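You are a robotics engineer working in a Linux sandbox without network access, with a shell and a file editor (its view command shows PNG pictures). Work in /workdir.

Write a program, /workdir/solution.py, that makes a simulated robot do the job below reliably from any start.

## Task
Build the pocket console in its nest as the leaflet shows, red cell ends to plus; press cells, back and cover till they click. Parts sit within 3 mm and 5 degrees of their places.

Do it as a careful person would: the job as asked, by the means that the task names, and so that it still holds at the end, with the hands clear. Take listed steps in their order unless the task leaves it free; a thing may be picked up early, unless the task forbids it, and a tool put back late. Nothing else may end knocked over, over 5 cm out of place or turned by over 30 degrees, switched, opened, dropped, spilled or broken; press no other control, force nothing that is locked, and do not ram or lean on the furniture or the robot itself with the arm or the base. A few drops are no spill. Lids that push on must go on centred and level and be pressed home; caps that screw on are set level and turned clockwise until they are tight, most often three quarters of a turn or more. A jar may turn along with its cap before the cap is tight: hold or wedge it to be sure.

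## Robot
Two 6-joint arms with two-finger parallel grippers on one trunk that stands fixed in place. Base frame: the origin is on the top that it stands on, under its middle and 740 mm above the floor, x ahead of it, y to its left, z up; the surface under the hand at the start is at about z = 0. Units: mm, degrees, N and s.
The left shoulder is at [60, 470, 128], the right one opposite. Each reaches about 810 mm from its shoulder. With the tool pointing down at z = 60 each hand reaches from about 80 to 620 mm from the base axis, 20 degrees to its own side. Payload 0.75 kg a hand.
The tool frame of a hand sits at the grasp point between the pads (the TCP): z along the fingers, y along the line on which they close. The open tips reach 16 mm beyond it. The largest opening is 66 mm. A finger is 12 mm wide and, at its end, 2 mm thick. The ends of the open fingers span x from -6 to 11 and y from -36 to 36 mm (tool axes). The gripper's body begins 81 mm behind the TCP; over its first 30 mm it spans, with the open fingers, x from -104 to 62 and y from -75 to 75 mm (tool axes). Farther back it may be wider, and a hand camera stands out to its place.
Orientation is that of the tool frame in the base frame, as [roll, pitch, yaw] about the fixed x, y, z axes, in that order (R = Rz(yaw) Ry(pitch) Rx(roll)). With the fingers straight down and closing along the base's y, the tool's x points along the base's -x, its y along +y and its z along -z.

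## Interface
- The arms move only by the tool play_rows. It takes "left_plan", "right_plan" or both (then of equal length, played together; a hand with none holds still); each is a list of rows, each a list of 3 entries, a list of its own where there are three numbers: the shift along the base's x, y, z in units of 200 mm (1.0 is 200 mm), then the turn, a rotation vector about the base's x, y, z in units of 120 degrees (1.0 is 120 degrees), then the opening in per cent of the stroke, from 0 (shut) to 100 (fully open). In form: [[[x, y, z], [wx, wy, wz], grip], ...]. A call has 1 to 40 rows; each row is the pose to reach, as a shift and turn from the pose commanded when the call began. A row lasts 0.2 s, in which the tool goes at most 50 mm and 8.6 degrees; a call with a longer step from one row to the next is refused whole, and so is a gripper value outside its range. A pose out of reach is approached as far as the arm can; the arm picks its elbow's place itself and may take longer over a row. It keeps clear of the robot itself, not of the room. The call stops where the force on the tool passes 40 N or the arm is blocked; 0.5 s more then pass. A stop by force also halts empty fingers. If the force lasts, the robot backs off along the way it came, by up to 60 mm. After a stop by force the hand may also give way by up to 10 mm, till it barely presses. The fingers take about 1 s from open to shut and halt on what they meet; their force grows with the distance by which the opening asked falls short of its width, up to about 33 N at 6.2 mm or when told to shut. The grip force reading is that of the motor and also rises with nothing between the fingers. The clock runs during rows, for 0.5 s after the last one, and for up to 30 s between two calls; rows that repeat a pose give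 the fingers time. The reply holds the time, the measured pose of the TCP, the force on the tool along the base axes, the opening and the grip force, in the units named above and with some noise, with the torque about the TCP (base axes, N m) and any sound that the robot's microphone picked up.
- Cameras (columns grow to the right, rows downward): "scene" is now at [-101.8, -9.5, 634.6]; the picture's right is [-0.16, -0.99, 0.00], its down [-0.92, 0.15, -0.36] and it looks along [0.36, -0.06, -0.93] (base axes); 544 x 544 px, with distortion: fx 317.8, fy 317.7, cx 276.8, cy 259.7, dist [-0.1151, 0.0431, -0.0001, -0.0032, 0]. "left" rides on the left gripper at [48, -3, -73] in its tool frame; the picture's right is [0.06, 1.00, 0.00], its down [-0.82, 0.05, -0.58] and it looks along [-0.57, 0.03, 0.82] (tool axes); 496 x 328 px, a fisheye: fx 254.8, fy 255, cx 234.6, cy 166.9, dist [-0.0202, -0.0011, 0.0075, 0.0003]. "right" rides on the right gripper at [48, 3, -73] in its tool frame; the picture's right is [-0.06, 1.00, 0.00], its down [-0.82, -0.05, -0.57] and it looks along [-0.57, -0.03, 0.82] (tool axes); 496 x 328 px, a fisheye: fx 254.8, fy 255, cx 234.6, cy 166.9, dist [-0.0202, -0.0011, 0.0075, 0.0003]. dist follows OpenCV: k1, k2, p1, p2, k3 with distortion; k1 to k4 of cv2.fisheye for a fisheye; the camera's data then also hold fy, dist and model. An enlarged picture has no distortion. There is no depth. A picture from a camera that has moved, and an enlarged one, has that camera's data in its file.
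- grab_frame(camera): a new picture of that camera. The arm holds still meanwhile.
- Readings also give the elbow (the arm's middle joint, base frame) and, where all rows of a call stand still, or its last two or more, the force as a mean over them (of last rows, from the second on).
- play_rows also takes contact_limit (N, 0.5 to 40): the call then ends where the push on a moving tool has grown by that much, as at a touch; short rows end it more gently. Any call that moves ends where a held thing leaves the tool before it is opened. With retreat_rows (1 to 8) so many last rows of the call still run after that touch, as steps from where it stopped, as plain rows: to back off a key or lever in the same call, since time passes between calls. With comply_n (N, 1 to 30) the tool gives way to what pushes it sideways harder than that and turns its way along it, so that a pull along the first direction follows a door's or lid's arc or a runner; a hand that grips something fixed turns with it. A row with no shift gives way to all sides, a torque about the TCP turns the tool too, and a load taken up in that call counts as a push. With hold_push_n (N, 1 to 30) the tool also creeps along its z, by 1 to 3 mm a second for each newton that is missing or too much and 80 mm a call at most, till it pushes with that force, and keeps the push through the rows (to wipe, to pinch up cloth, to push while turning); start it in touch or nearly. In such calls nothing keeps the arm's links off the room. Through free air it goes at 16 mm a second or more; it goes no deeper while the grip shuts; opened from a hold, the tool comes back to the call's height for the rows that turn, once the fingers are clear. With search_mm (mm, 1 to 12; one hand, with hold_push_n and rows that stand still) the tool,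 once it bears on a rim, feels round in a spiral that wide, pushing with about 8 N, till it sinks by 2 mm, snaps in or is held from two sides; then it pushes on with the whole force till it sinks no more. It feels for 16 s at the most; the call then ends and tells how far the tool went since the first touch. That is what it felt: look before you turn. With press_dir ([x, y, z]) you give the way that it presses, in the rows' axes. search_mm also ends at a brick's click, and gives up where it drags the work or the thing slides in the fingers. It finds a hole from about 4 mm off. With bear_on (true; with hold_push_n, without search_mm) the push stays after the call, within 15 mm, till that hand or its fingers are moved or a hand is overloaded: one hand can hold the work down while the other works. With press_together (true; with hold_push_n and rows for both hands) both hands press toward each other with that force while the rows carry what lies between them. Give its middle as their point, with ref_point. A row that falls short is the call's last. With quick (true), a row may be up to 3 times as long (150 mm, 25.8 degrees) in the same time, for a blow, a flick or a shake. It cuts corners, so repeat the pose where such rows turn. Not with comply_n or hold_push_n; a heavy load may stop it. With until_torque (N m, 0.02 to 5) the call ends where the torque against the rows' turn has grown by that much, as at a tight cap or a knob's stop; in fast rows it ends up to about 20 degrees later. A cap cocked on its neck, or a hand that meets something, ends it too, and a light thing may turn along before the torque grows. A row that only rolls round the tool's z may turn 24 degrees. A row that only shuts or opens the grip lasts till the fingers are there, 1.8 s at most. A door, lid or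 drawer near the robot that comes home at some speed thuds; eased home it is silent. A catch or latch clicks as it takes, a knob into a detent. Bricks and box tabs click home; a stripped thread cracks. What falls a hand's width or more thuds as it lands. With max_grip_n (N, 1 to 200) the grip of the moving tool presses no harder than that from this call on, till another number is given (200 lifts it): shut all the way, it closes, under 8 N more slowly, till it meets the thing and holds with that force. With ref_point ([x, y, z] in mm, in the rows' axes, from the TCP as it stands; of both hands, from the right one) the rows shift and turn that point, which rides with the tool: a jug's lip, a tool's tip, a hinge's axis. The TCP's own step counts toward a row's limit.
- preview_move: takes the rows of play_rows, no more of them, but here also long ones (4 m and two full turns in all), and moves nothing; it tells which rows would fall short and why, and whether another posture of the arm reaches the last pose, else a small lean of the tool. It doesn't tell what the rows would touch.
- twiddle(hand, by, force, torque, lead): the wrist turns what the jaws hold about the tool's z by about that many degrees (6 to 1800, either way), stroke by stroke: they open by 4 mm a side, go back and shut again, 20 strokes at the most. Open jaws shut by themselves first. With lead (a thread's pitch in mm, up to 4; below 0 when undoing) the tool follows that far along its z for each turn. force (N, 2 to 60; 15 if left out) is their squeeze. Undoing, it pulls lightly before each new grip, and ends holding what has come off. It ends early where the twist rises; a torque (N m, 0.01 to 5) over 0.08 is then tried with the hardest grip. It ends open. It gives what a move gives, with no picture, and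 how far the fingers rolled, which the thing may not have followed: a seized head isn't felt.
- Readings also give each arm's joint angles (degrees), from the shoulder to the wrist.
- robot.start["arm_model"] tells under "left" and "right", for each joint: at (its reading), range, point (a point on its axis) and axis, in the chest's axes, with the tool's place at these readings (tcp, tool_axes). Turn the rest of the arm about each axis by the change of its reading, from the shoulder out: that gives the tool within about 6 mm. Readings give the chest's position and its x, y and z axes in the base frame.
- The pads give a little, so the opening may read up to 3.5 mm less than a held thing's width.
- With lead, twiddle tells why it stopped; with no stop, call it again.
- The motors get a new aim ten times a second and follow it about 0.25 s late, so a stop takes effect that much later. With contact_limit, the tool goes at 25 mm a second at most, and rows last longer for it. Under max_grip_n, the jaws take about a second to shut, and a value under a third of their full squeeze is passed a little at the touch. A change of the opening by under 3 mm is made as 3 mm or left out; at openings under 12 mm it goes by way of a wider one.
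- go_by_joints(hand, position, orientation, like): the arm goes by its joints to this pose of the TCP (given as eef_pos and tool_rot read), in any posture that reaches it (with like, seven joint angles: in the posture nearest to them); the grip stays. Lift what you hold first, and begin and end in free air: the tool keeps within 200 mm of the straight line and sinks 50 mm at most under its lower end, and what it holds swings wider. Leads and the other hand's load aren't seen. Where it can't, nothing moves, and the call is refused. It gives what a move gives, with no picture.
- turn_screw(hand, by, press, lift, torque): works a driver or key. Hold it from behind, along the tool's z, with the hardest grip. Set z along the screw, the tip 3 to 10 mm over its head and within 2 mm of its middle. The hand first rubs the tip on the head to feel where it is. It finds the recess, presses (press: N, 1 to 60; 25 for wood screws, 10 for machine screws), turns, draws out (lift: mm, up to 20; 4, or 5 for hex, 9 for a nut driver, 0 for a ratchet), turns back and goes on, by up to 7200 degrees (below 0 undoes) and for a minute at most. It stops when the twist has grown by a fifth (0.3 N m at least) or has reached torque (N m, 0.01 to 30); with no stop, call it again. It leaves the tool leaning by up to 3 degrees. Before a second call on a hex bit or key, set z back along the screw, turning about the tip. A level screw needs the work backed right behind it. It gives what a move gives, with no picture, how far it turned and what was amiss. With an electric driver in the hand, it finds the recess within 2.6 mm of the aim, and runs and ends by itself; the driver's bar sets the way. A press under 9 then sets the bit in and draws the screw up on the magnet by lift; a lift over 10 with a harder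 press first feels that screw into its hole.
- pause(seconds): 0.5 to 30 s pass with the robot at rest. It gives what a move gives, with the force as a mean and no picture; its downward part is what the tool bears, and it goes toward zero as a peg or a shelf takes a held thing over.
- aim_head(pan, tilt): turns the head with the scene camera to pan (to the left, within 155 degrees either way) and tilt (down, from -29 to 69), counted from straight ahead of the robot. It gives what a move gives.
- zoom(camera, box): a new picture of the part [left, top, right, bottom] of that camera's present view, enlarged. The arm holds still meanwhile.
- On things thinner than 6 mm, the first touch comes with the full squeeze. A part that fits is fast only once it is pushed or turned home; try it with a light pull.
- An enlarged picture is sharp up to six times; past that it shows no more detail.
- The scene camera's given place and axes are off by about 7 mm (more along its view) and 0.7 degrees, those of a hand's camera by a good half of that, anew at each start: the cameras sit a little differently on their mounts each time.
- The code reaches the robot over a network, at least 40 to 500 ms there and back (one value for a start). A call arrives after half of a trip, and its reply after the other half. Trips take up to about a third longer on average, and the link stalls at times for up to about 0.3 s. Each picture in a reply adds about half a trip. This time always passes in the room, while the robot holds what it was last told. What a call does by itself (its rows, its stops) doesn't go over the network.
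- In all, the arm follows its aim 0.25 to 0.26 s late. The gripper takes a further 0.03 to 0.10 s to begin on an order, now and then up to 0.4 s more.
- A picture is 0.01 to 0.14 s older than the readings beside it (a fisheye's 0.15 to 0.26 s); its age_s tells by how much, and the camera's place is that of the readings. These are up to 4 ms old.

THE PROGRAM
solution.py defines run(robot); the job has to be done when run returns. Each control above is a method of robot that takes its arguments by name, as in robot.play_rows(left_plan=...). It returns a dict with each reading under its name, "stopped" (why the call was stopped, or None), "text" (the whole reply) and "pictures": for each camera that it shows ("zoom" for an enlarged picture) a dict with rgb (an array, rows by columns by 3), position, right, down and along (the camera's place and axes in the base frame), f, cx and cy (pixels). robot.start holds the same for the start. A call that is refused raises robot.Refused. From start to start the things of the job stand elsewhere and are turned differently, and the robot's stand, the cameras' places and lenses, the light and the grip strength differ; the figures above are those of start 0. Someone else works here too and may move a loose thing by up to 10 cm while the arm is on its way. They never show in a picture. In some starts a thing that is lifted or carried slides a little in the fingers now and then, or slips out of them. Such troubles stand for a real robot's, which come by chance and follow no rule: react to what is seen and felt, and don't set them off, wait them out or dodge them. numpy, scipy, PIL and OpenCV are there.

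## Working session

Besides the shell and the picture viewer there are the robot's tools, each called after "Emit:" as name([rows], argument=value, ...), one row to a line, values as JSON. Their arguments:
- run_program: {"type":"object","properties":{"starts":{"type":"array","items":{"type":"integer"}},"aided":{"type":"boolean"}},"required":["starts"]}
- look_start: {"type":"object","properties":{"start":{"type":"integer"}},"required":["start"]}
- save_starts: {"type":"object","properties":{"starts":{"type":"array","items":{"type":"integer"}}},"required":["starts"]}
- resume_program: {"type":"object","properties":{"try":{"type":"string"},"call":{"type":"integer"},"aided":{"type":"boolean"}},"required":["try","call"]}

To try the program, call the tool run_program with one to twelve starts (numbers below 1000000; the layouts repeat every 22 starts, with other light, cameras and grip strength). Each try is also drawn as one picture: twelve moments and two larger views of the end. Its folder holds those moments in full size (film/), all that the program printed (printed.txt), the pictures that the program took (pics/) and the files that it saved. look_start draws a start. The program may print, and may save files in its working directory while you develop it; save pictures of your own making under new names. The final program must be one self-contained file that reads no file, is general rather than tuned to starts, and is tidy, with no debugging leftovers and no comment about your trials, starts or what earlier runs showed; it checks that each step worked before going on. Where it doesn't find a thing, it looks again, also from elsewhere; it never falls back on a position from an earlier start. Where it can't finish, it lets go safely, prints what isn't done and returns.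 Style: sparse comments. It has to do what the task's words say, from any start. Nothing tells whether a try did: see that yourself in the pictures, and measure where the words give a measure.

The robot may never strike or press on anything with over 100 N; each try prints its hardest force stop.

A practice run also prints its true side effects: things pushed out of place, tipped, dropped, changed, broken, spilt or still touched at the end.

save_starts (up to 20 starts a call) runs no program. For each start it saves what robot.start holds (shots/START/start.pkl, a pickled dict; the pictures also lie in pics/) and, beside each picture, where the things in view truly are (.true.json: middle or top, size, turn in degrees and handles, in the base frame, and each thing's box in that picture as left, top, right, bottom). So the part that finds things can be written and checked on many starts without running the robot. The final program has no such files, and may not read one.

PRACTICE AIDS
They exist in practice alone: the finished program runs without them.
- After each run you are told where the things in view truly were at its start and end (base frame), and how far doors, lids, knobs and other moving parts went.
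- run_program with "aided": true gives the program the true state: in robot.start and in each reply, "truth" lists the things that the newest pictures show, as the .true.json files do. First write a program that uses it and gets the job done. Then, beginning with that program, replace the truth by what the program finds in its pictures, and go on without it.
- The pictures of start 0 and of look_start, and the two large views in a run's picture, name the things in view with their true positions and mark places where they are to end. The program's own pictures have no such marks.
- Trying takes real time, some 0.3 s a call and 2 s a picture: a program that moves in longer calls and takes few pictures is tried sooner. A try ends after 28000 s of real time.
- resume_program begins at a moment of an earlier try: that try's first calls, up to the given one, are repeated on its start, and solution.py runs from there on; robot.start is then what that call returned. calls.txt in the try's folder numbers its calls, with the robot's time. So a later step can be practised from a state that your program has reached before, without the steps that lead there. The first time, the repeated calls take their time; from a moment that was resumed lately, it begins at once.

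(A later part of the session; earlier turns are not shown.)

View /workdir/v/c184.png

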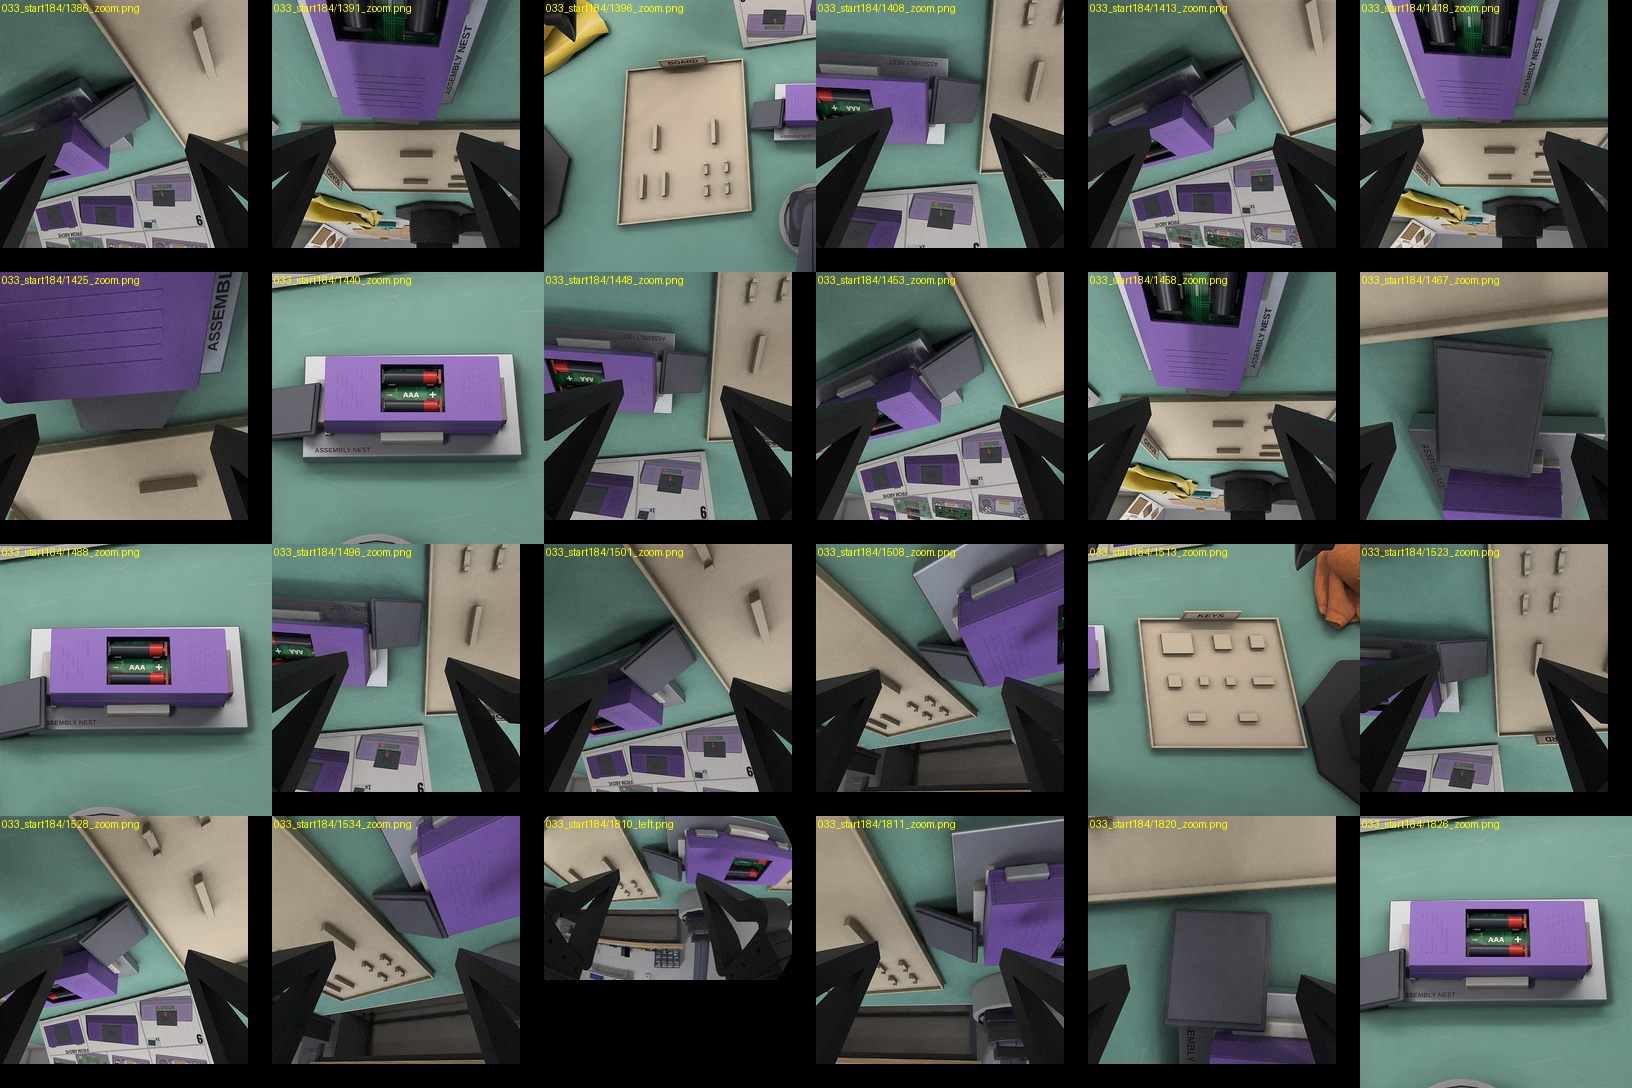

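```bash
cd /workdir && wc -l src/*.py && cat src/f_arm.py
```

```text
    91 src/a_geom.py
    40 src/b_kin.py
    51 src/c_cam.py
   316 src/d_shape.py
    81 src/d_tint.py
   180 src/e_models.py
    95 src/e_pose.py
   432 src/f_arm.py
   301 src/g_bench.py
   116 src/h_parts.py
   146 src/i_plan.py
   301 src/j_job.py
  2150 total


# ---------------------------------------------------------------- the arms

class Trouble(Exception):
    """A step did not work out."""


class NoWay(Trouble):
    """A move was not begun, because it cannot be made."""


TIP = pose([3.7, 0, 15.3], rot([0, 0.4, 0]))


def approach(hand):
    """The way in which a hand comes up to its work."""
    return hand[:3, 2] if slant(hand) > 28 else np.array([0, 0, -1.0])


class Calibration:
    """Kalman filter for the errors of the arms and the head, and for where the fixtures stand."""

    def __init__(self):
        self.x, self.P, self.slots = np.zeros(0), np.zeros((0, 0)), {}

    def enter(self, key, value, spread):
        if key not in self.slots:
            self.slots[key] = slice(len(self.x), len(self.x) + len(value))
            self.x, self.P = np.r_[self.x, value], block_diag(self.P, np.eye(len(value)))
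        slot = self.slots[key]
        self.P[slot], self.P[:, slot] = 0, 0
        self.x[slot], self.P[slot, slot] = value, np.diag(np.square(spread))

    def of(self, key):
        return self.x[self.slots[key]]

    def miss(self, eye, fixture, seen, centre, x):
        """How far the fixture's place is from where the eye saw it, and how that changes with the estimate."""
        def at(x):
            return gap(eye.posed(x[self.slots[eye]]) @ seen @ centre, fixture.posed(x[self.slots[fixture]]) @ centre)

        r, J = at(x), np.zeros((6, len(x)))
        for k in np.r_[self.slots[eye], self.slots[fixture]]:
            J[:, k] = (at(x + 0.01 * (np.arange(len(x)) == k)) - r) / 0.01
        return r, J

    def doubt(self, eye, fixture):
        J = self.miss(eye, fixture, inv(eye.T) @ fixture.T, np.eye(4), self.x)[1]
        return np.sqrt(np.trace((J @ self.P @ J.T)[:3, :3]))

    def observe(self, eye, fixture, found):
        """Takes in a fit of a fixture; what the errors do not explain becomes the eye's trim for that place."""
        seen, centre = inv(eye.T) @ found.T, shift(*apply(inv(found.T), found.centre))
        slot, x, eye.trim = self.slots[fixture], self.x, np.zeros(3)
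        self.P[slot, slot] += np.diag(np.square([0.15, 0.15, 0.02, 0.05]))
        noise = 2 * found.doubt + np.diag(np.square([0.3, 0.3, 0.3, 0.12, 0.12, 0.12]))
        for _ in range(2):
            r, J = self.miss(eye, fixture, seen, centre, x)
            r = r + J @ (self.x - x)
            S = J @ self.P @ J.T + noise
            surprise = r @ np.linalg.solve(S, r)
            gain = self.P @ J.T @ np.linalg.inv(S + noise * max(0.0, surprise / 12 - 1))
            x = self.x - gain @ r
        self.x, self.P = x, self.P - gain @ J @ self.P
        unexplained = self.miss(eye, fixture, seen, centre, x)[0][:3]
        eye.trim = np.linalg.solve(np.eye(3) + found.doubt[:3, :3] / 0.8 ** 2, unexplained)


class Eye:
    """Something that carries a camera."""

    def __init__(self, robot, name, calibration, picture):
        self.robot, self.name, self.calibration = robot, name, calibration
        self.lens, self.camera, self.trim = View(picture), np.eye(4), np.zeros(3)

    @property
    def T(self):
        return self.posed(self.calibration.of(self))

    def picture(self, point=None, radius=0.0):
        """The whole picture, or an enlarged one of a ball round a point."""
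        self.settle()
        if point is None:
            return self.placed(View(self.robot.grab_frame(camera=self.name)["pictures"][self.name]))
        lens = self.lens
        lens.T = self.T @ self.camera
        half = np.clip(radius * scale(lens, point), lens.size[0] / 12, lens.size.min() / 2 - 1)
        u, v = np.clip(lens.project(point), half, lens.size - half)
        reply = self.robot.zoom(camera=self.name, box=[float(e) for e in (u - half, v - half, u + half, v + half)])
        return self.placed(View(reply["pictures"]["zoom"]))

    def settle(self):
        """Waits till the camera has come to rest."""


class Head(Eye):
    def __init__(self, robot, calibration):
        super().__init__(robot, "scene", calibration, robot.start["pictures"]["scene"])
        self.pan = None
        self.aim(0)

    def aim(self, pan):
        if pan != self.pan:
            self.robot.aim_head(pan=pan, tilt=68)
            self.pan, self.mount = pan, View(self.robot.grab_frame(camera="scene")["pictures"]["scene"]).T
            self.calibration.enter(self, np.zeros(6), [7, 7, 9, 0.7, 0.7, 0.7])

    def posed(self, errors):
        return shift(*self.trim) @ nudge(self.mount, errors)

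    def placed(self, view):
        view.T, view.own = self.T, []
        return view


class Play:
    """A cloud of guesses at each joint's dead band, narrowed by how the joints answer small commands."""

    BAND = np.array([0.28, 1.05, 0.5, 0.14, 0.25, 0.15])
    CREEP = np.array([0.085, 0.03, 0.1, 0.2, 0.12, 0.2])
    random = np.random.default_rng(0)

    def __init__(self, middle, turning):
        self.turning = turning
        self.middle = middle + self.scatter([0.035, 0.1, 0.07, 0.04, 0.07, 0.07], 0.13)
        self.band = self.BAND * (1 + self.scatter([0.2, 0.08, 0.15, 0.2, 0.25, 0.2], 0))

    def scatter(self, each, turned):
        noise = self.random.normal(size=(200, 9))
        return noise[:, :6] * each + turned * noise[:, 6:] @ self.turning.T

    def motion(self, lag):
        beyond = lag[..., None, :] - self.middle
        return beyond - (1 - self.CREEP) * np.clip(beyond, -self.band, self.band)

    def learn(self, lag, moved):
        guessed = self.motion(lag) + self.scatter(0.035, 0.035)
        state = np.c_[self.middle, self.band]
        a, b = state - state.mean(0), guessed - guessed.mean(0)
        state += (moved - guessed) @ np.linalg.solve(b.T @ b, b.T @ a)
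        self.middle, self.band = state[:, :6] + self.scatter(0.04, 0.045), np.maximum(state[:, 6:], 0.04)

    def best(self, lag, coupling, slopes, goal):
        """The change of the first three joints' commands that comes nearest to a goal for slopes @ motion."""
        wanted = np.linalg.solve(slopes[:3] @ coupling, goal[:3])
        mean, spread = (self.middle.mean(0) - lag)[:3] + wanted, np.diag((self.BAND[:3] + np.abs(wanted) / 2) ** 2)
        for _ in range(6):
            tries = self.random.multivariate_normal(mean, spread, 100)
            misses = self.motion(lag + tries @ coupling.T) @ slopes.T - goal
            cost = np.sum(misses.mean(1) ** 2 + 0.4 * misses.var(1), 1) + 0.1 * np.sum(tries ** 2, 1)
            best = tries[np.argsort(cost)[:12]]
            mean, spread = best[:4].mean(0), 1.5 * np.cov(best.T)
        return best[0]


class Arm(Eye):
    """Moves one hand in the calibrated frame, making up for each joint's sag and friction."""

    FRICTION = np.array([0.2, 1.0, 0.38, 0.08, 0.12, 0.12])
    STIFFNESS = np.array([130.0, 130.0, 227.0, 78.0, 100.0, 20.0])
    HULL = np.array([(-2, 1.1, -22, 79), (-22.5, 19, -60.3, 74.8), (16.8, 19.6, -63.6, 75.3)])

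    def __init__(self, robot, name, calibration, tray):
        start = robot.start
        super().__init__(robot, name, calibration, start["pictures"][name])
        chest = pose(start["chest position"], Rotation.from_matrix(np.array(start["chest axes"]).T).as_matrix())
        self.chain = Chain(start["arm_model"][name], chest)
        self.base, self.tray = self.chain.point[1], tray
        self.stand_by = shift(205, np.sign(self.base[1]) * 330, 170) @ DOWN
        calibration.enter(self, np.zeros(12), [0.8, 0.6, 0.4, 3, 3, 3, 0.4, 0.4, 0.6, 0.25, 0.25, 0.25])
        self.play, self.lost, self.calibrated, self.clicked = None, True, False, False
        self.read(start)
        self.camera = inv(self.tool @ TIP) @ self.lens.T
        self.command, self.opening, self.squeeze, self.load = self.tool, 66, 15.0, None

    def read(self, reply):
        name = self.name
        self.tool = pose(reply[name + "_eef_pos"],
                         Rotation.from_euler("xyz", reply[name + "_tool_rot"], degrees=True).as_matrix())
        self.q = self.chain.ik(self.tool, np.array(reply[name + "_joint angles"])[self.chain.live])
        self.width, self.still = reply[name + "_grip_width"], False
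        self.clicked |= any(sound in str(reply.get("heard")) for sound in ("click", "snap"))

    def settle(self):
        for _ in range(3):
            if not self.still:
                before = self.T
                self.send([self.command])
                self.still = np.linalg.norm(gap(before, self.T)[:3]) < 0.35

    def placed(self, view):
        view.T, view.own = self.T @ self.camera, [(jaws(round(2 * self.width) / 2), self.T)]
        return view

    def errors(self, errors=None):
        errors = self.calibration.of(self) if errors is None else errors
        return errors[:6], TIP @ nudge(np.eye(4), errors[6:])

    def posed(self, errors=None, q=None):
        offsets, tip = self.errors(errors)
        return shift(*self.trim) @ self.chain.fk((self.q if q is None else q) + offsets) @ tip

    def solve(self, T, near=None, margin=8):
        """Joint readings that put the hand at T with the wrist unflipped, or None."""
        offsets, tip = self.errors()
        tool = shift(*-self.trim) @ T @ inv(tip)
        if near is None:
            out = tool[:3, 3] - 220 * tool[:3, 2] - self.base
            waist = self.chain.at[0] + self.chain.axis[0, 2] * wrap(np.degrees(
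                np.arctan2(out[1], out[0]) - np.arctan2(*(self.chain.point[4] - self.base)[1::-1])))
            near = np.array([waist, 0.0, 110.0, 0.0, 70.0, 0.0])
            axis = self.chain.forward(near)[1][3:, 5]
            level = between(tool[:3, 2], self.chain.fk(near)[:3, 2]) @ tool[:3, :3]
            near[5] = rotvec(level @ self.chain.fk(near)[:3, :3].T) @ axis
        q = self.chain.ik(tool, near + offsets)
        if np.abs(gap(self.chain.fk(q), tool)).max() > 0.01:
            return None
        q = wrap(q - offsets)
        within = np.all((q > self.chain.range[:, 0] + margin) & (q < self.chain.range[:, 1] - margin))
        return q if within and abs(q[3]) < 110 - 2 * margin and min(q[2], q[4]) > 6 + 2 * margin else None

    def above(self, T, height):
        """The pose that much higher, set more upright where the arm's reach asks for it."""
        upright = pose(T[:3, 3], between(T[:3, 2], [0, 0, -1.0]) @ T[:3, :3])
        poses = [shift(z=height) @ blend(T, upright, s) for s in (0, 0.3, 0.6, 1)]
        return next((P for P in poses if self.solve(P, margin=3) is not None), poses[0])

    def joints(self, T, near=None):
        q = self.solve(T, near, margin=2)
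        if q is None:
            raise NoWay(f"the {self.name} arm cannot reach {np.round(T[:3, 3])}")
        return q

    def route(self, poses, q=None):
        """Joint readings through the poses that keep the fingertips on straight lines."""
        path = [self.q if q is None else q]
        for T in poses:
            a = path[-1]
            b = self.joints(T, a if np.linalg.norm(gap(self.posed(q=a), T)[3:]) < 30 else None)
            A, B = (apply(self.chain.fk(end), TIP[:3, 3]) for end in (a, b))
            length = np.linalg.norm(B - A)
            steps = np.linspace(0, 1, 2 + int(max(length / (14 if self.load else 30), np.abs(b - a).max() / 7)))
            for s in np.r_[steps[1:-1], 0.15 * steps[-2] + 0.85]:
                q = a + s * (b - a)
                on_line = pose(A + s * (B - A), (self.chain.fk(q) @ TIP)[:3, :3])
                path.append(self.chain.ik(on_line @ inv(TIP), q))
            path.append(b)
        return path[1:]

    def batches(self, poses):
        """Cuts commanded poses into the rows of calls."""
        steps, start, last = [], self.command, self.command
        for T in poses:
            d = gap(last, T)
            n = int(max(np.linalg.norm(d[:3]) / 48, np.linalg.norm(d[3:]) / 8.4)) + 1
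            steps, last = steps + [blend(last, T, (i + 1) / n) for i in range(n)], T
        while steps:
            rows = []
            while steps and len(rows) < 40 and not (rows and np.linalg.norm(rows[-1][1]) > 1.37):
                last = steps.pop(0)
                d = gap(start, last)
                rows.append([(d[:3] / 200).tolist(), (d[3:] / 120).tolist(), self.opening / 0.66])
            start = last
            yield {self.name + "_plan": rows}, last

    def lead(self, q):
        """By how much the joints' commands exceed their readings when friction bears none of the arm's weight."""
        reach = np.linalg.norm((self.chain.fk(q)[:3, 3] - self.base)[:2])
        return np.array([0, -0.5 - 0.0017 * reach, -0.3, 0, 0.02, 0])

    def at_rest(self, q):
        return self.chain.fk(q + self.lead(q))

    def send(self, poses):
        for plan, self.command in self.batches(poses):
            reply = self.robot.play_rows(max_grip_n=self.squeeze, **plan)
            self.read(reply)
            if reply["stopped"]:
                self.command, self.lost, self.play = self.tool, True, None
                raise Trouble(f"the {self.name} arm was stopped: {reply['stopped']}")

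    def leeway(self, q, width=66):
        """About how far the fingers keep from where the robot will not let them go, next to its own foot."""
        balls = np.vstack([(self.HULL + [0, width / 2, 0, 0]) * [1, s, 1, 1] for s in SIGNS])
        at = apply(turn(z=15) @ shift(*-self.base[:2]) @ self.at_rest(q) @ TIP, balls[:, :3])
        return np.min(np.linalg.norm(np.maximum(np.abs(at) - [31, 37, 71.5], 0), axis=1) - balls[:, 3])

    def can_follow(self, path):
        """Asks the robot whether its own body is out of the way along these readings, and just beside them."""
        rows, turned = [], np.zeros(3)
        for q in path[::-1 - len(path) // 40][::-1]:
            T = self.at_rest(q)
            margin = np.r_[3 * unit((self.base - T[:3, 3])[:2]), -2] * min(1.0, np.abs(q - self.q).max() / 30)
            d = gap(self.command, shift(*margin) @ T)
            turned = min(d[3:], d[3:] - 360 * unit(d[3:]), key=lambda same: np.linalg.norm(same - turned))
            rows.append([(d[:3] / 200).tolist(), (turned / 120).tolist(), self.opening / 0.66])
        return "fall short" not in self.robot.preview_move(**{self.name + "_plan": rows})["text"]

    def keep_up(self, aim):
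        if np.abs(self.q - aim).max() > 4:
            self.command, self.lost = self.at_rest(self.q), True
            raise Trouble(f"the {self.name} arm fell short")

    def regain(self):
        """Commands the present pose outright, in free air, so that the command is known again."""
        T = self.at_rest(self.q)
        like = np.zeros(7)
        like[self.chain.live] = self.q
        angles = Rotation.from_matrix(T[:3, :3]).as_euler("xyz", True)
        with suppress(self.robot.Refused):
            self.read(self.robot.go_by_joints(hand=self.name, position=T[:3, 3].tolist(),
                                              orientation=angles.tolist(), like=like.tolist()))
            self.command, self.lost, self.play = T, False, None

    def follow(self, path):
        """Goes along joint readings, leaning into each joint's friction on the way and easing off at the end."""
        aims, way, last = [], np.zeros(6), self.q
        for q in path:
            way = np.where(np.abs(q - last) > 0.012, np.sign(q - last), way)
            aims.append(self.chain.fk(q + self.lead(q) + way * self.FRICTION))
            last = q
        self.play = None
        eased = self.chain.fk(last + self.lead(last) + way * self.FRICTION * [0, 0.6, 0, 0, 0, 0])
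        self.send(aims + [aims[-1], eased])
        self.keep_up(last)

    def move(self, *poses):
        self.follow(self.route(poses))

    def slopes(self):
        """The fingertips' motion for each joint."""
        tool, J = self.chain.forward(self.q)
        J[:3] += np.radians(np.cross(J[3:].T, tool[:3, :3] @ TIP[:3, 3]).T)
        return J

    def wind(self, force):
        """How far the joints' commands must lead for the fingertips to exert a force."""
        return np.degrees(np.degrees(force @ self.slopes()[:3])) / 1000 / self.STIFFNESS

    def left(self, T):
        """The shift of the load, or of the empty fingertips, that is left till the hand is at T."""
        point = self.load.local if self.load else np.eye(4)
        return gap(self.T @ point, T @ point)[:3]

    def align(self, T, within):
        """Turns the hand like T; the robot follows turns only to some tenths of a degree."""
        for _ in range(5):
            miss = gap(self.T, T)[3:]
            if abs(miss[2]) < within and np.linalg.norm(miss[:2]) < within + 0.6:
                return
            self.play = None
            self.send([nudge(self.command @ TIP, np.r_[np.zeros(3), miss]) @ inv(TIP)] * 2)
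            self.keep_up(self.chain.ik(self.command, self.q))

    def step(self, move, T, force=np.zeros(3), least=-np.inf):
        """Shifts the fingertips a little, turned like T; learns from it if they made the least share of the move."""
        before, slopes, wind = self.q, self.slopes(), self.wind(force)
        aim = self.chain.ik(self.command, before)
        rates = np.linalg.inv(self.chain.forward(aim)[1])
        self.play = self.play or Play(self.lead(before), rates[:, 3:])
        shifting = np.linalg.inv(rates[:3, :3])
        weights = np.r_[1, 1, 0.85, np.full(3, 0.1 + (self.load.shape.size / 200 if self.load else 0))]
        goal = np.r_[move, np.clip(gap(self.T, T)[3:], -1, 1)]
        change = self.play.best(aim - before - wind, rates[:, :3] @ shifting, weights[:, None] * slopes, weights * goal)
        self.send([shift(*shifting @ change) @ self.command] * 2)
        aim = self.chain.ik(self.command, before) - wind
        self.keep_up(aim - self.lead(before))
        if slopes[:3] @ (self.q - before) @ move / (move @ move + 1e-6) > least:
            self.play.learn(aim - before, self.q - before)

    def creep(self, T, within=(0.4, 0.7), pace=3.0, tries=14):
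        """Steps to T through free air, keeping to the line of approach."""
        axis = approach(T)
        for _ in range(tries):
            left = self.left(T)
            along, across = left @ axis, left - (left @ axis) * axis
            if np.linalg.norm(across) < within[0] and abs(along) < within[1]:
                break
            on = np.clip(0.75 * along, -pace, pace) * np.clip(2 - np.linalg.norm(across) / (within[0] + 0.6), 0, 1)
            self.step(np.clip(across, -4, 4) + on * axis, T)

    def guide(self, T, bound=0.0, pace=1.5):
        """Goes to T along the line of approach, unless something stops the hand; gives the way that is left.

        Over the last stretch, as long as bound, it lets itself be led a little to the side.
        """
        axis = approach(T) * np.sign(self.left(T) @ approach(T))
        force, along = 0.0, self.left(T) @ axis
        while along > 0.4 and force < 2.5:
            across, before = np.clip(self.left(T) - along * axis, -1.2, 1.2), along
            if along < bound:
                across *= max(0.0, 1 - 0.5 / (np.linalg.norm(across) + 1e-6))
            self.step(across + min(along + 0.1, pace) * axis, T, force * axis, 0.2)
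            along = self.left(T) @ axis
            force = force + 0.7 if before - along < 0.3 else max(0.0, force - 0.4 * (before - along))
        self.step(np.zeros(3), T, least=np.inf)
        return self.left(T) @ axis

    def push(self, way):
        """Winds the joints up so that the fingertips press that way by some newtons more."""
        aim = self.chain.ik(self.command, self.q)
        self.send([self.chain.fk(aim + self.wind(force * way)) for force in (1.0, 2.0, 3.0)])

    def set_opening(self, width):
        width = int(np.clip(round(width), 0, 66))
        if width != self.opening:
            self.opening = width
            self.send([self.command] * 3)

    def find_fingers(self):
        """Measures how the camera sits on the hand."""
        sights, spread, guesses = [], (5, 5, 5, 0.4, 0.4, 0.4), []
        for width, sides in ((66, (-33, 33)), (24, (0,))):
            self.set_opening(width)
            views = [self.picture(apply(self.T, [0, y, -4]), 26) for y in sides]
            for view in views:
                view.T = self.camera
            sights.append((views, jaws(self.width)))
        for start in sorted(product(range(-15, 16, 3), repeat=3), key=np.linalg.norm):
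            T = fit(*sights[0], shift(*start), reach=3, spread=spread, prior=np.eye(4), count=100).T
            guesses.append([fit(*sight, T, reach=1, spread=spread, prior=np.eye(4), centre=np.zeros(3))
                            for sight in sights])
            if min(found.score for found in guesses[-1]) > 0.95:
                break
        fits = max(guesses, key=lambda pair: pair[0].score + pair[1].score)
        if min(found.score for found in fits) < 0.6:
            raise Trouble(f"the {self.name} fingers were not made out")
        weights = [np.linalg.inv(found.doubt) for found in fits]
        mean = np.linalg.solve(sum(weights), sum(w @ gap(np.eye(4), found.T) for w, found in zip(weights, fits)))
        self.camera = inv(nudge(np.eye(4), mean)) @ self.camera
        self.set_opening(66)
```

```bash
cd /workdir && cat src/j_job.py
```

```text
# ---------------------------------------------------------------- the job

TRIES, FLUSH = 12, 1.8


class Builder(Planner):
    def pick(self, arm, part):
        def hand(back):
            return part.T @ local @ shift(z=-back)

        part.known = False
        by_foot = np.linalg.norm((part.middle - arm.base)[:2]) < 160  # the robot lets narrow jaws come nearer to it
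        if by_foot:
            self.park(arm)
        arm.set_opening(max(grip.width for grip in part.grips) + 8 if by_foot else 66)
        grip, local, opening = self.choose_grasp(arm, part)
        arm.opening = min(arm.opening, opening + 14 * (self.room_for(hand(24), opening + 14, self.bodies(part)) > 2))
        self.travel(arm, hand(24))
        self.glance(arm, part.middle)
        found = self.measure(self.close_up(arm, part), part, (6, 6, 0.25, 1, 1, 6))
        if found is None:
            raise Trouble(f"the {part.name} is not where it was")
        part.put(part.on, found)
        part.misses.append(hand(0))
        arm.opening = min(66, opening)
        arm.move(hand(13))
        arm.align(hand(0), 1.0)
        arm.creep(hand(6), (0.6, 1.5), 5.0)
        left = arm.guide(hand(0), pace=2.0)
        if left > 1.0:
            raise Trouble(f"the fingers did not get round the {part.name}")
        if left < -0.9:
            arm.creep(hand(0), (0.8, 0.7), tries=4)
        arm.squeeze = part.squeeze
        arm.set_opening(0)
        if not -4 < arm.width - grip.width < 2:
            arm.set_opening(opening)
            raise Trouble(f"the {part.name} was not gripped")
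        on, start = part.on, arm.T
        part.put(arm, part.T)
        part.local[1, 3] -= apply(part.local, grip.centre)[1]
        part.misses.pop()
        arm.load, arm.span, arm.hold = part, grip.width, part.local
        self.look_in_hand(arm)
        arm.guide(shift(z=5) @ arm.T, 5, 2.5)
        if isinstance(on, Part) and not self.stays(arm, on):
            arm.guide(start, 5)
            self.let_go(arm, on)
            part.pressed = 0
            raise Trouble(f"the {part.name} is wedged in the {on.name}")
        arm.move(shift(z=17) @ arm.T)

    def stays(self, arm, part):
        found = self.measure(self.close_up(arm, part), part, (1.5, 1.5, 1.5, 2, 2, 1))
        return found is not None and np.linalg.norm(gap(part.T, found)[:3]) < 2

    def look_in_hand(self, arm):
        """Measures the load; it is taken to sit as deep in the fingers as before, unless it has clearly slid."""
        part, axes = arm.load, arm.T[:3, :3]
        if arm.width < arm.span - 4.5:
            raise Trouble(f"the {part.name} has slipped out")
        view, centre = self.close_up(arm, part), shift(*part.shape.middle)
        free = self.measure(view, part, (3, 0.6, 3, 3, 12, 6), None, axes)
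        if free is None:
            return False
        part.put(arm, free)
        slid = gap(arm.hold @ centre, part.local @ centre)
        if abs(slid[2]) > (2.6 if part.axis == 1 else 1.3) or abs(slid[4]) > 7:
            arm.hold = part.local
        firm = self.measure(view, part, (3, 0.4, 0.2, 2, 2, 6), arm.T @ arm.hold, axes)
        part.put(arm, free if firm is None else firm)
        return True

    def let_go(self, arm, on):
        part, arm.load = arm.load, None
        part.put(on, part.T)
        bodies, span = self.bodies(part), round(arm.span)
        spares = (spare for spare in (12, 9, 7, 5) if self.room_for(arm.T, span + spare, bodies) > 0.3)
        arm.set_opening(span + next(spares, 3))
        arm.creep(arm.T @ shift(z=-7), (1.0, 2.5), 2.0, 8)
        arm.move(arm.T @ shift(z=-18))

    def set_down(self, arm):
        part = arm.load
        for _ in range(2):
            rest = self.resting(arm, part, part.local, arm.span)
            if rest is None:
                raise Trouble(f"there is no place to lay the {part.name} down")
            self.travel(arm, shift(z=16) @ rest @ inv(part.local))
            if self.glance(arm, rest[:3, 3]):
                break
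            self.look_round()
        else:
            raise Trouble(f"the {arm.tray.name} is not made out")
        arm.move(shift(z=7) @ rest @ inv(part.local))
        arm.guide(rest @ inv(part.local), 1.0, 2.0)
        self.let_go(arm, arm.tray)

    def sight_base(self, arm, part):
        base = part.base
        seen = self.glance(arm, apply(base.T, part.seat[:3, 3]))
        if isinstance(base, Part):
            found = self.measure(self.close_up(arm, base), base, (1.5, 1.5, 0.3, 0.5, 0.5, 1))
            seen = found is not None
            if seen:
                base.put(base.on, found)
        if not seen:
            raise Trouble(f"the {base.name} is not made out")

    def seat(self, arm, seat):
        """Lowers the held part into its seat and lets go of it."""
        def hand(up):
            return shift(z=up) @ part.base.T @ seat @ inv(part.local)

        part = arm.load
        large, rim = part.shape.size > 60, part.entry
        for side in (-55, 55) if large else (0,):
            self.travel(arm, shift(side) @ hand(rim + 14))
            self.sight_base(arm, part)
        self.look_in_hand(arm)
        self.travel(arm, hand(rim + 7))
        for peck in range(7):
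            aside = turn(z=137 * peck) @ [0.5 * (peck > 1), 0, 0, 1]
            arm.align(hand(0), min(1.0, 20 / part.shape.size))
            arm.creep(hand(rim + 3), (0.7, 1.0))
            if part.name != "board":  # it hides the whole face
                self.sight_base(arm, part)
            if not self.look_in_hand(arm):
                raise Trouble(f"the {part.name} is not made out in the hand")
            arm.align(hand(0), min(1.5, 30 / part.shape.size))
            arm.creep(shift(*aside[:3]) @ hand(rim + 2), (0.25, 0.8))
            left = part.drop + arm.guide(shift(*aside[:3]) @ hand(part.drop), rim - 0.8 - part.drop)
            if left < np.clip(rim - 2, 1.2, 2.5) + part.drop / 2 + part.proud:
                return self.let_go(arm, part.base)
            arm.guide(hand(max(left, rim) + 2.5), max(left, rim) + 2.5, 2.0)
        raise Trouble(f"the {part.name} does not go into its seat")

    def inspect(self, arm, part):
        """Looks at a part's seat from two sides; tells how far the part is off to the side and how high it stands."""
        middle, views = apply(part.base.T @ part.seat, part.shape.middle), []
        arm.opening = 66
        for slant in (10, 40):
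            now = heading(arm.T @ DOWN)
            order = sorted(YAWS, key=lambda yaw: (part.axis == 1 and abs(yaw) != 90, abs(wrap(yaw - now))))
            self.view_from(arm, middle, 105 + 1.3 * part.shape.size, order, slant)
            self.glance(arm, middle)
            views.append(arm.picture(middle, part.shape.size + 8))
        goal, centre = part.base.T @ part.seat, shift(*part.shape.middle)
        seated, spread = part.like(goal, part.T), (3, 3, 3, 6, 6, 0.1 if part.pitch else 6)
        found = max((fit(views, part.shape, T, self.around(part), 2.0, spread, slack=0.1)
                     for T in (part.T, seated, shift(z=1.5) @ seated)), key=lambda f: f.evidence)
        part.known = found.score > GOOD - 0.1
        if not part.known:
            return np.inf, np.inf
        part.put(part.base, part.like(found.T, part.T))
        miss = gap(goal @ centre, part.like(found.T, goal) @ centre)
        return np.linalg.norm(miss[:2]), max(miss[2], np.linalg.norm(miss[3:]) * max(1.0, part.shape.size / 40) / 3)

    def press(self, arm, part):
        """Presses on a part with the fingertips, harder till it clicks, a little toward its low end and its seat."""
        part.pressed += 1
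        aside = gap(part.T, part.base.T @ part.seat)[:2]
        way = np.r_[np.clip(4 * part.T[:2, 2] + 0.3 * (aside - np.clip(aside, -0.6, 0.6)), -0.4, 0.4), -1]
        for grip in part.presses:
            hands = [part.T @ grip.hand(side) for side in grip.sides]
            hand = min(hands, key=lambda T: self.swing(arm, T) if self.reachable(arm, T, -2) else np.inf)
            arm.opening = grip.width
            self.travel(arm, shift(z=10) @ hand)
            arm.creep(shift(z=2.5) @ hand, (0.6, 1.0))
            arm.guide(shift(z=-part.proud - 1) @ hand, 8)
            spot = arm.T
            with suppress(Trouble):  # the robot's own stop on force ends the hardest press
                for count in range(12):
                    if (count < 3 or not arm.clicked) and np.linalg.norm(arm.left(spot)[:2]) < 3:
                        arm.push(way)
            arm.move(shift(z=20) @ arm.T)
            if arm.clicked:
                return

    def recover(self):
        """Gets the hand that was at work clear after a mishap, and lays down what it still holds."""
        arm, part = self.busy, self.busy.load
        if not part and arm.opening == 0:
            arm.opening = min(66, round(arm.width) + 6)
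        arm.send([arm.command] * 3)
        if part and arm.width < arm.span - 4.5:
            arm.load, middle = None, part.middle
            fall = middle[2] - self.level(middle, part) - part.shape.middle[2]
            part.put(self.nearest(middle), shift(z=-fall) @ part.T)
        if arm.T[2, 3] < 90:
            arm.move(arm.above(arm.T, 25) if arm.load else arm.above(arm.T @ shift(z=-12), 15))
        arm.regain()
        if arm.load:
            self.set_down(arm)

    def attempt(self, part):
        """Takes a part a step nearer to being fitted; tells whether it is."""
        def placed():
            return aside < (3.0 if part.presses else 2.0) and high < FLUSH + part.proud

        if not part.known:
            self.locate(part)
        arm = self.arm_for(part, part.middle)
        self.take_turn(arm)
        near = np.linalg.norm(gap(part.base.T @ part.seat, part.T)[:3]) < 7
        aside, high = self.inspect(arm, part) if near else (np.inf, np.inf)
        arm.clicked &= near and bool(part.presses)
        if part.known and not arm.clicked and (part.pressed > 2 or not placed()):
            self.pick(arm, part)
            seating = self.look_in_hand(arm) and self.seating(arm, part, part.local, arm.span)
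            if not seating:
                self.set_down(arm)
                return False
            part.pressed, arm.clicked = 0, False
            self.seat(arm, seating[1])
            aside, high = self.inspect(arm, part)
        if not part.presses:
            return placed()
        if part.known and (high > FLUSH - 0.3 if arm.clicked else placed()):
            self.press(arm, part)
            aside, high = self.inspect(arm, part)
        return arm.clicked and max(aside, high) < 3.3 + (part.pressed > 1)

    def fit_in(self, part):
        reason, upset, tries = f"the {part.name} does not stay in its seat", False, 0
        while tries < TRIES:
            tries += 1 if part.on else 3
            try:
                if upset:
                    self.recover()
                    self.look_round()
                upset = False
                if self.attempt(part):
                    return
            except (Trouble, self.robot.Refused) as trouble:
                reason, upset = str(trouble), True
        raise Trouble(reason)

    def take_stock(self):
        self.park(self.left)
        self.park(self.right)
        for fixture in (self.face, self.keys, self.boards):
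            for pan in (self.head.pan, 20, -20, 0):
                self.head.aim(pan)
                if self.find_fixture(fixture):
                    break
            else:
                raise Trouble(f"the {fixture.name} was not found")
        for part in reversed(self.parts):
            if not part.known:
                with suppress(Trouble):
                    self.locate(part)

    def absorb(self, *parts):
        """From now on these parts count as one piece with the face."""
        poses = {part: inv(self.face.T) @ part.T for part in parts}
        self.face.shape = Shape(self.face.shape.solids
                                + [solid.moved(T) for part, T in poses.items() for solid in part.shape.solids])
        for part in self.parts:
            if part in poses:
                part.on = None
            elif part.base in poses:
                part.base, part.seat = self.face, poses[part.base] @ part.seat

    def finish(self, part):
        self.left.clicked = self.right.clicked = False
        self.fit_in(part)
        if part.name == "near cell":
            self.absorb(part.base, *[cell for cell in self.parts if cell.base is part.base])
        if part.name == "back":
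            part.local = nudge(part.seat, gap(part.seat, part.like(part.local, part.seat)) * [1, 1, 0, 0, 0, 1])
            self.absorb(part)

    def withdraw(self):
        """Frees the hands and takes them out of the way."""
        arm = self.busy
        for _ in range(3):
            with suppress(Trouble, self.robot.Refused):
                if arm.load or arm.T[2, 3] < 90:
                    self.recover()
                self.park(self.left)
                return self.park(self.right)
        with suppress(Trouble, self.robot.Refused):
            if arm.load:
                arm.guide(shift(z=-arm.T[2, 3]) @ arm.T, pace=3.0)
                self.let_go(arm, self.nearest(arm.load.middle))


def run(robot):
    builder = Builder(robot)
    todo = list(builder.parts)
    try:
        builder.take_stock()
        while todo:
            builder.finish(todo[0])
            todo.pop(0)
    except (Trouble, robot.Refused) as trouble:
        print(f"Stopped because {trouble}. Not fitted: {', '.join(part.name for part in todo)}.")
    builder.withdraw()
```

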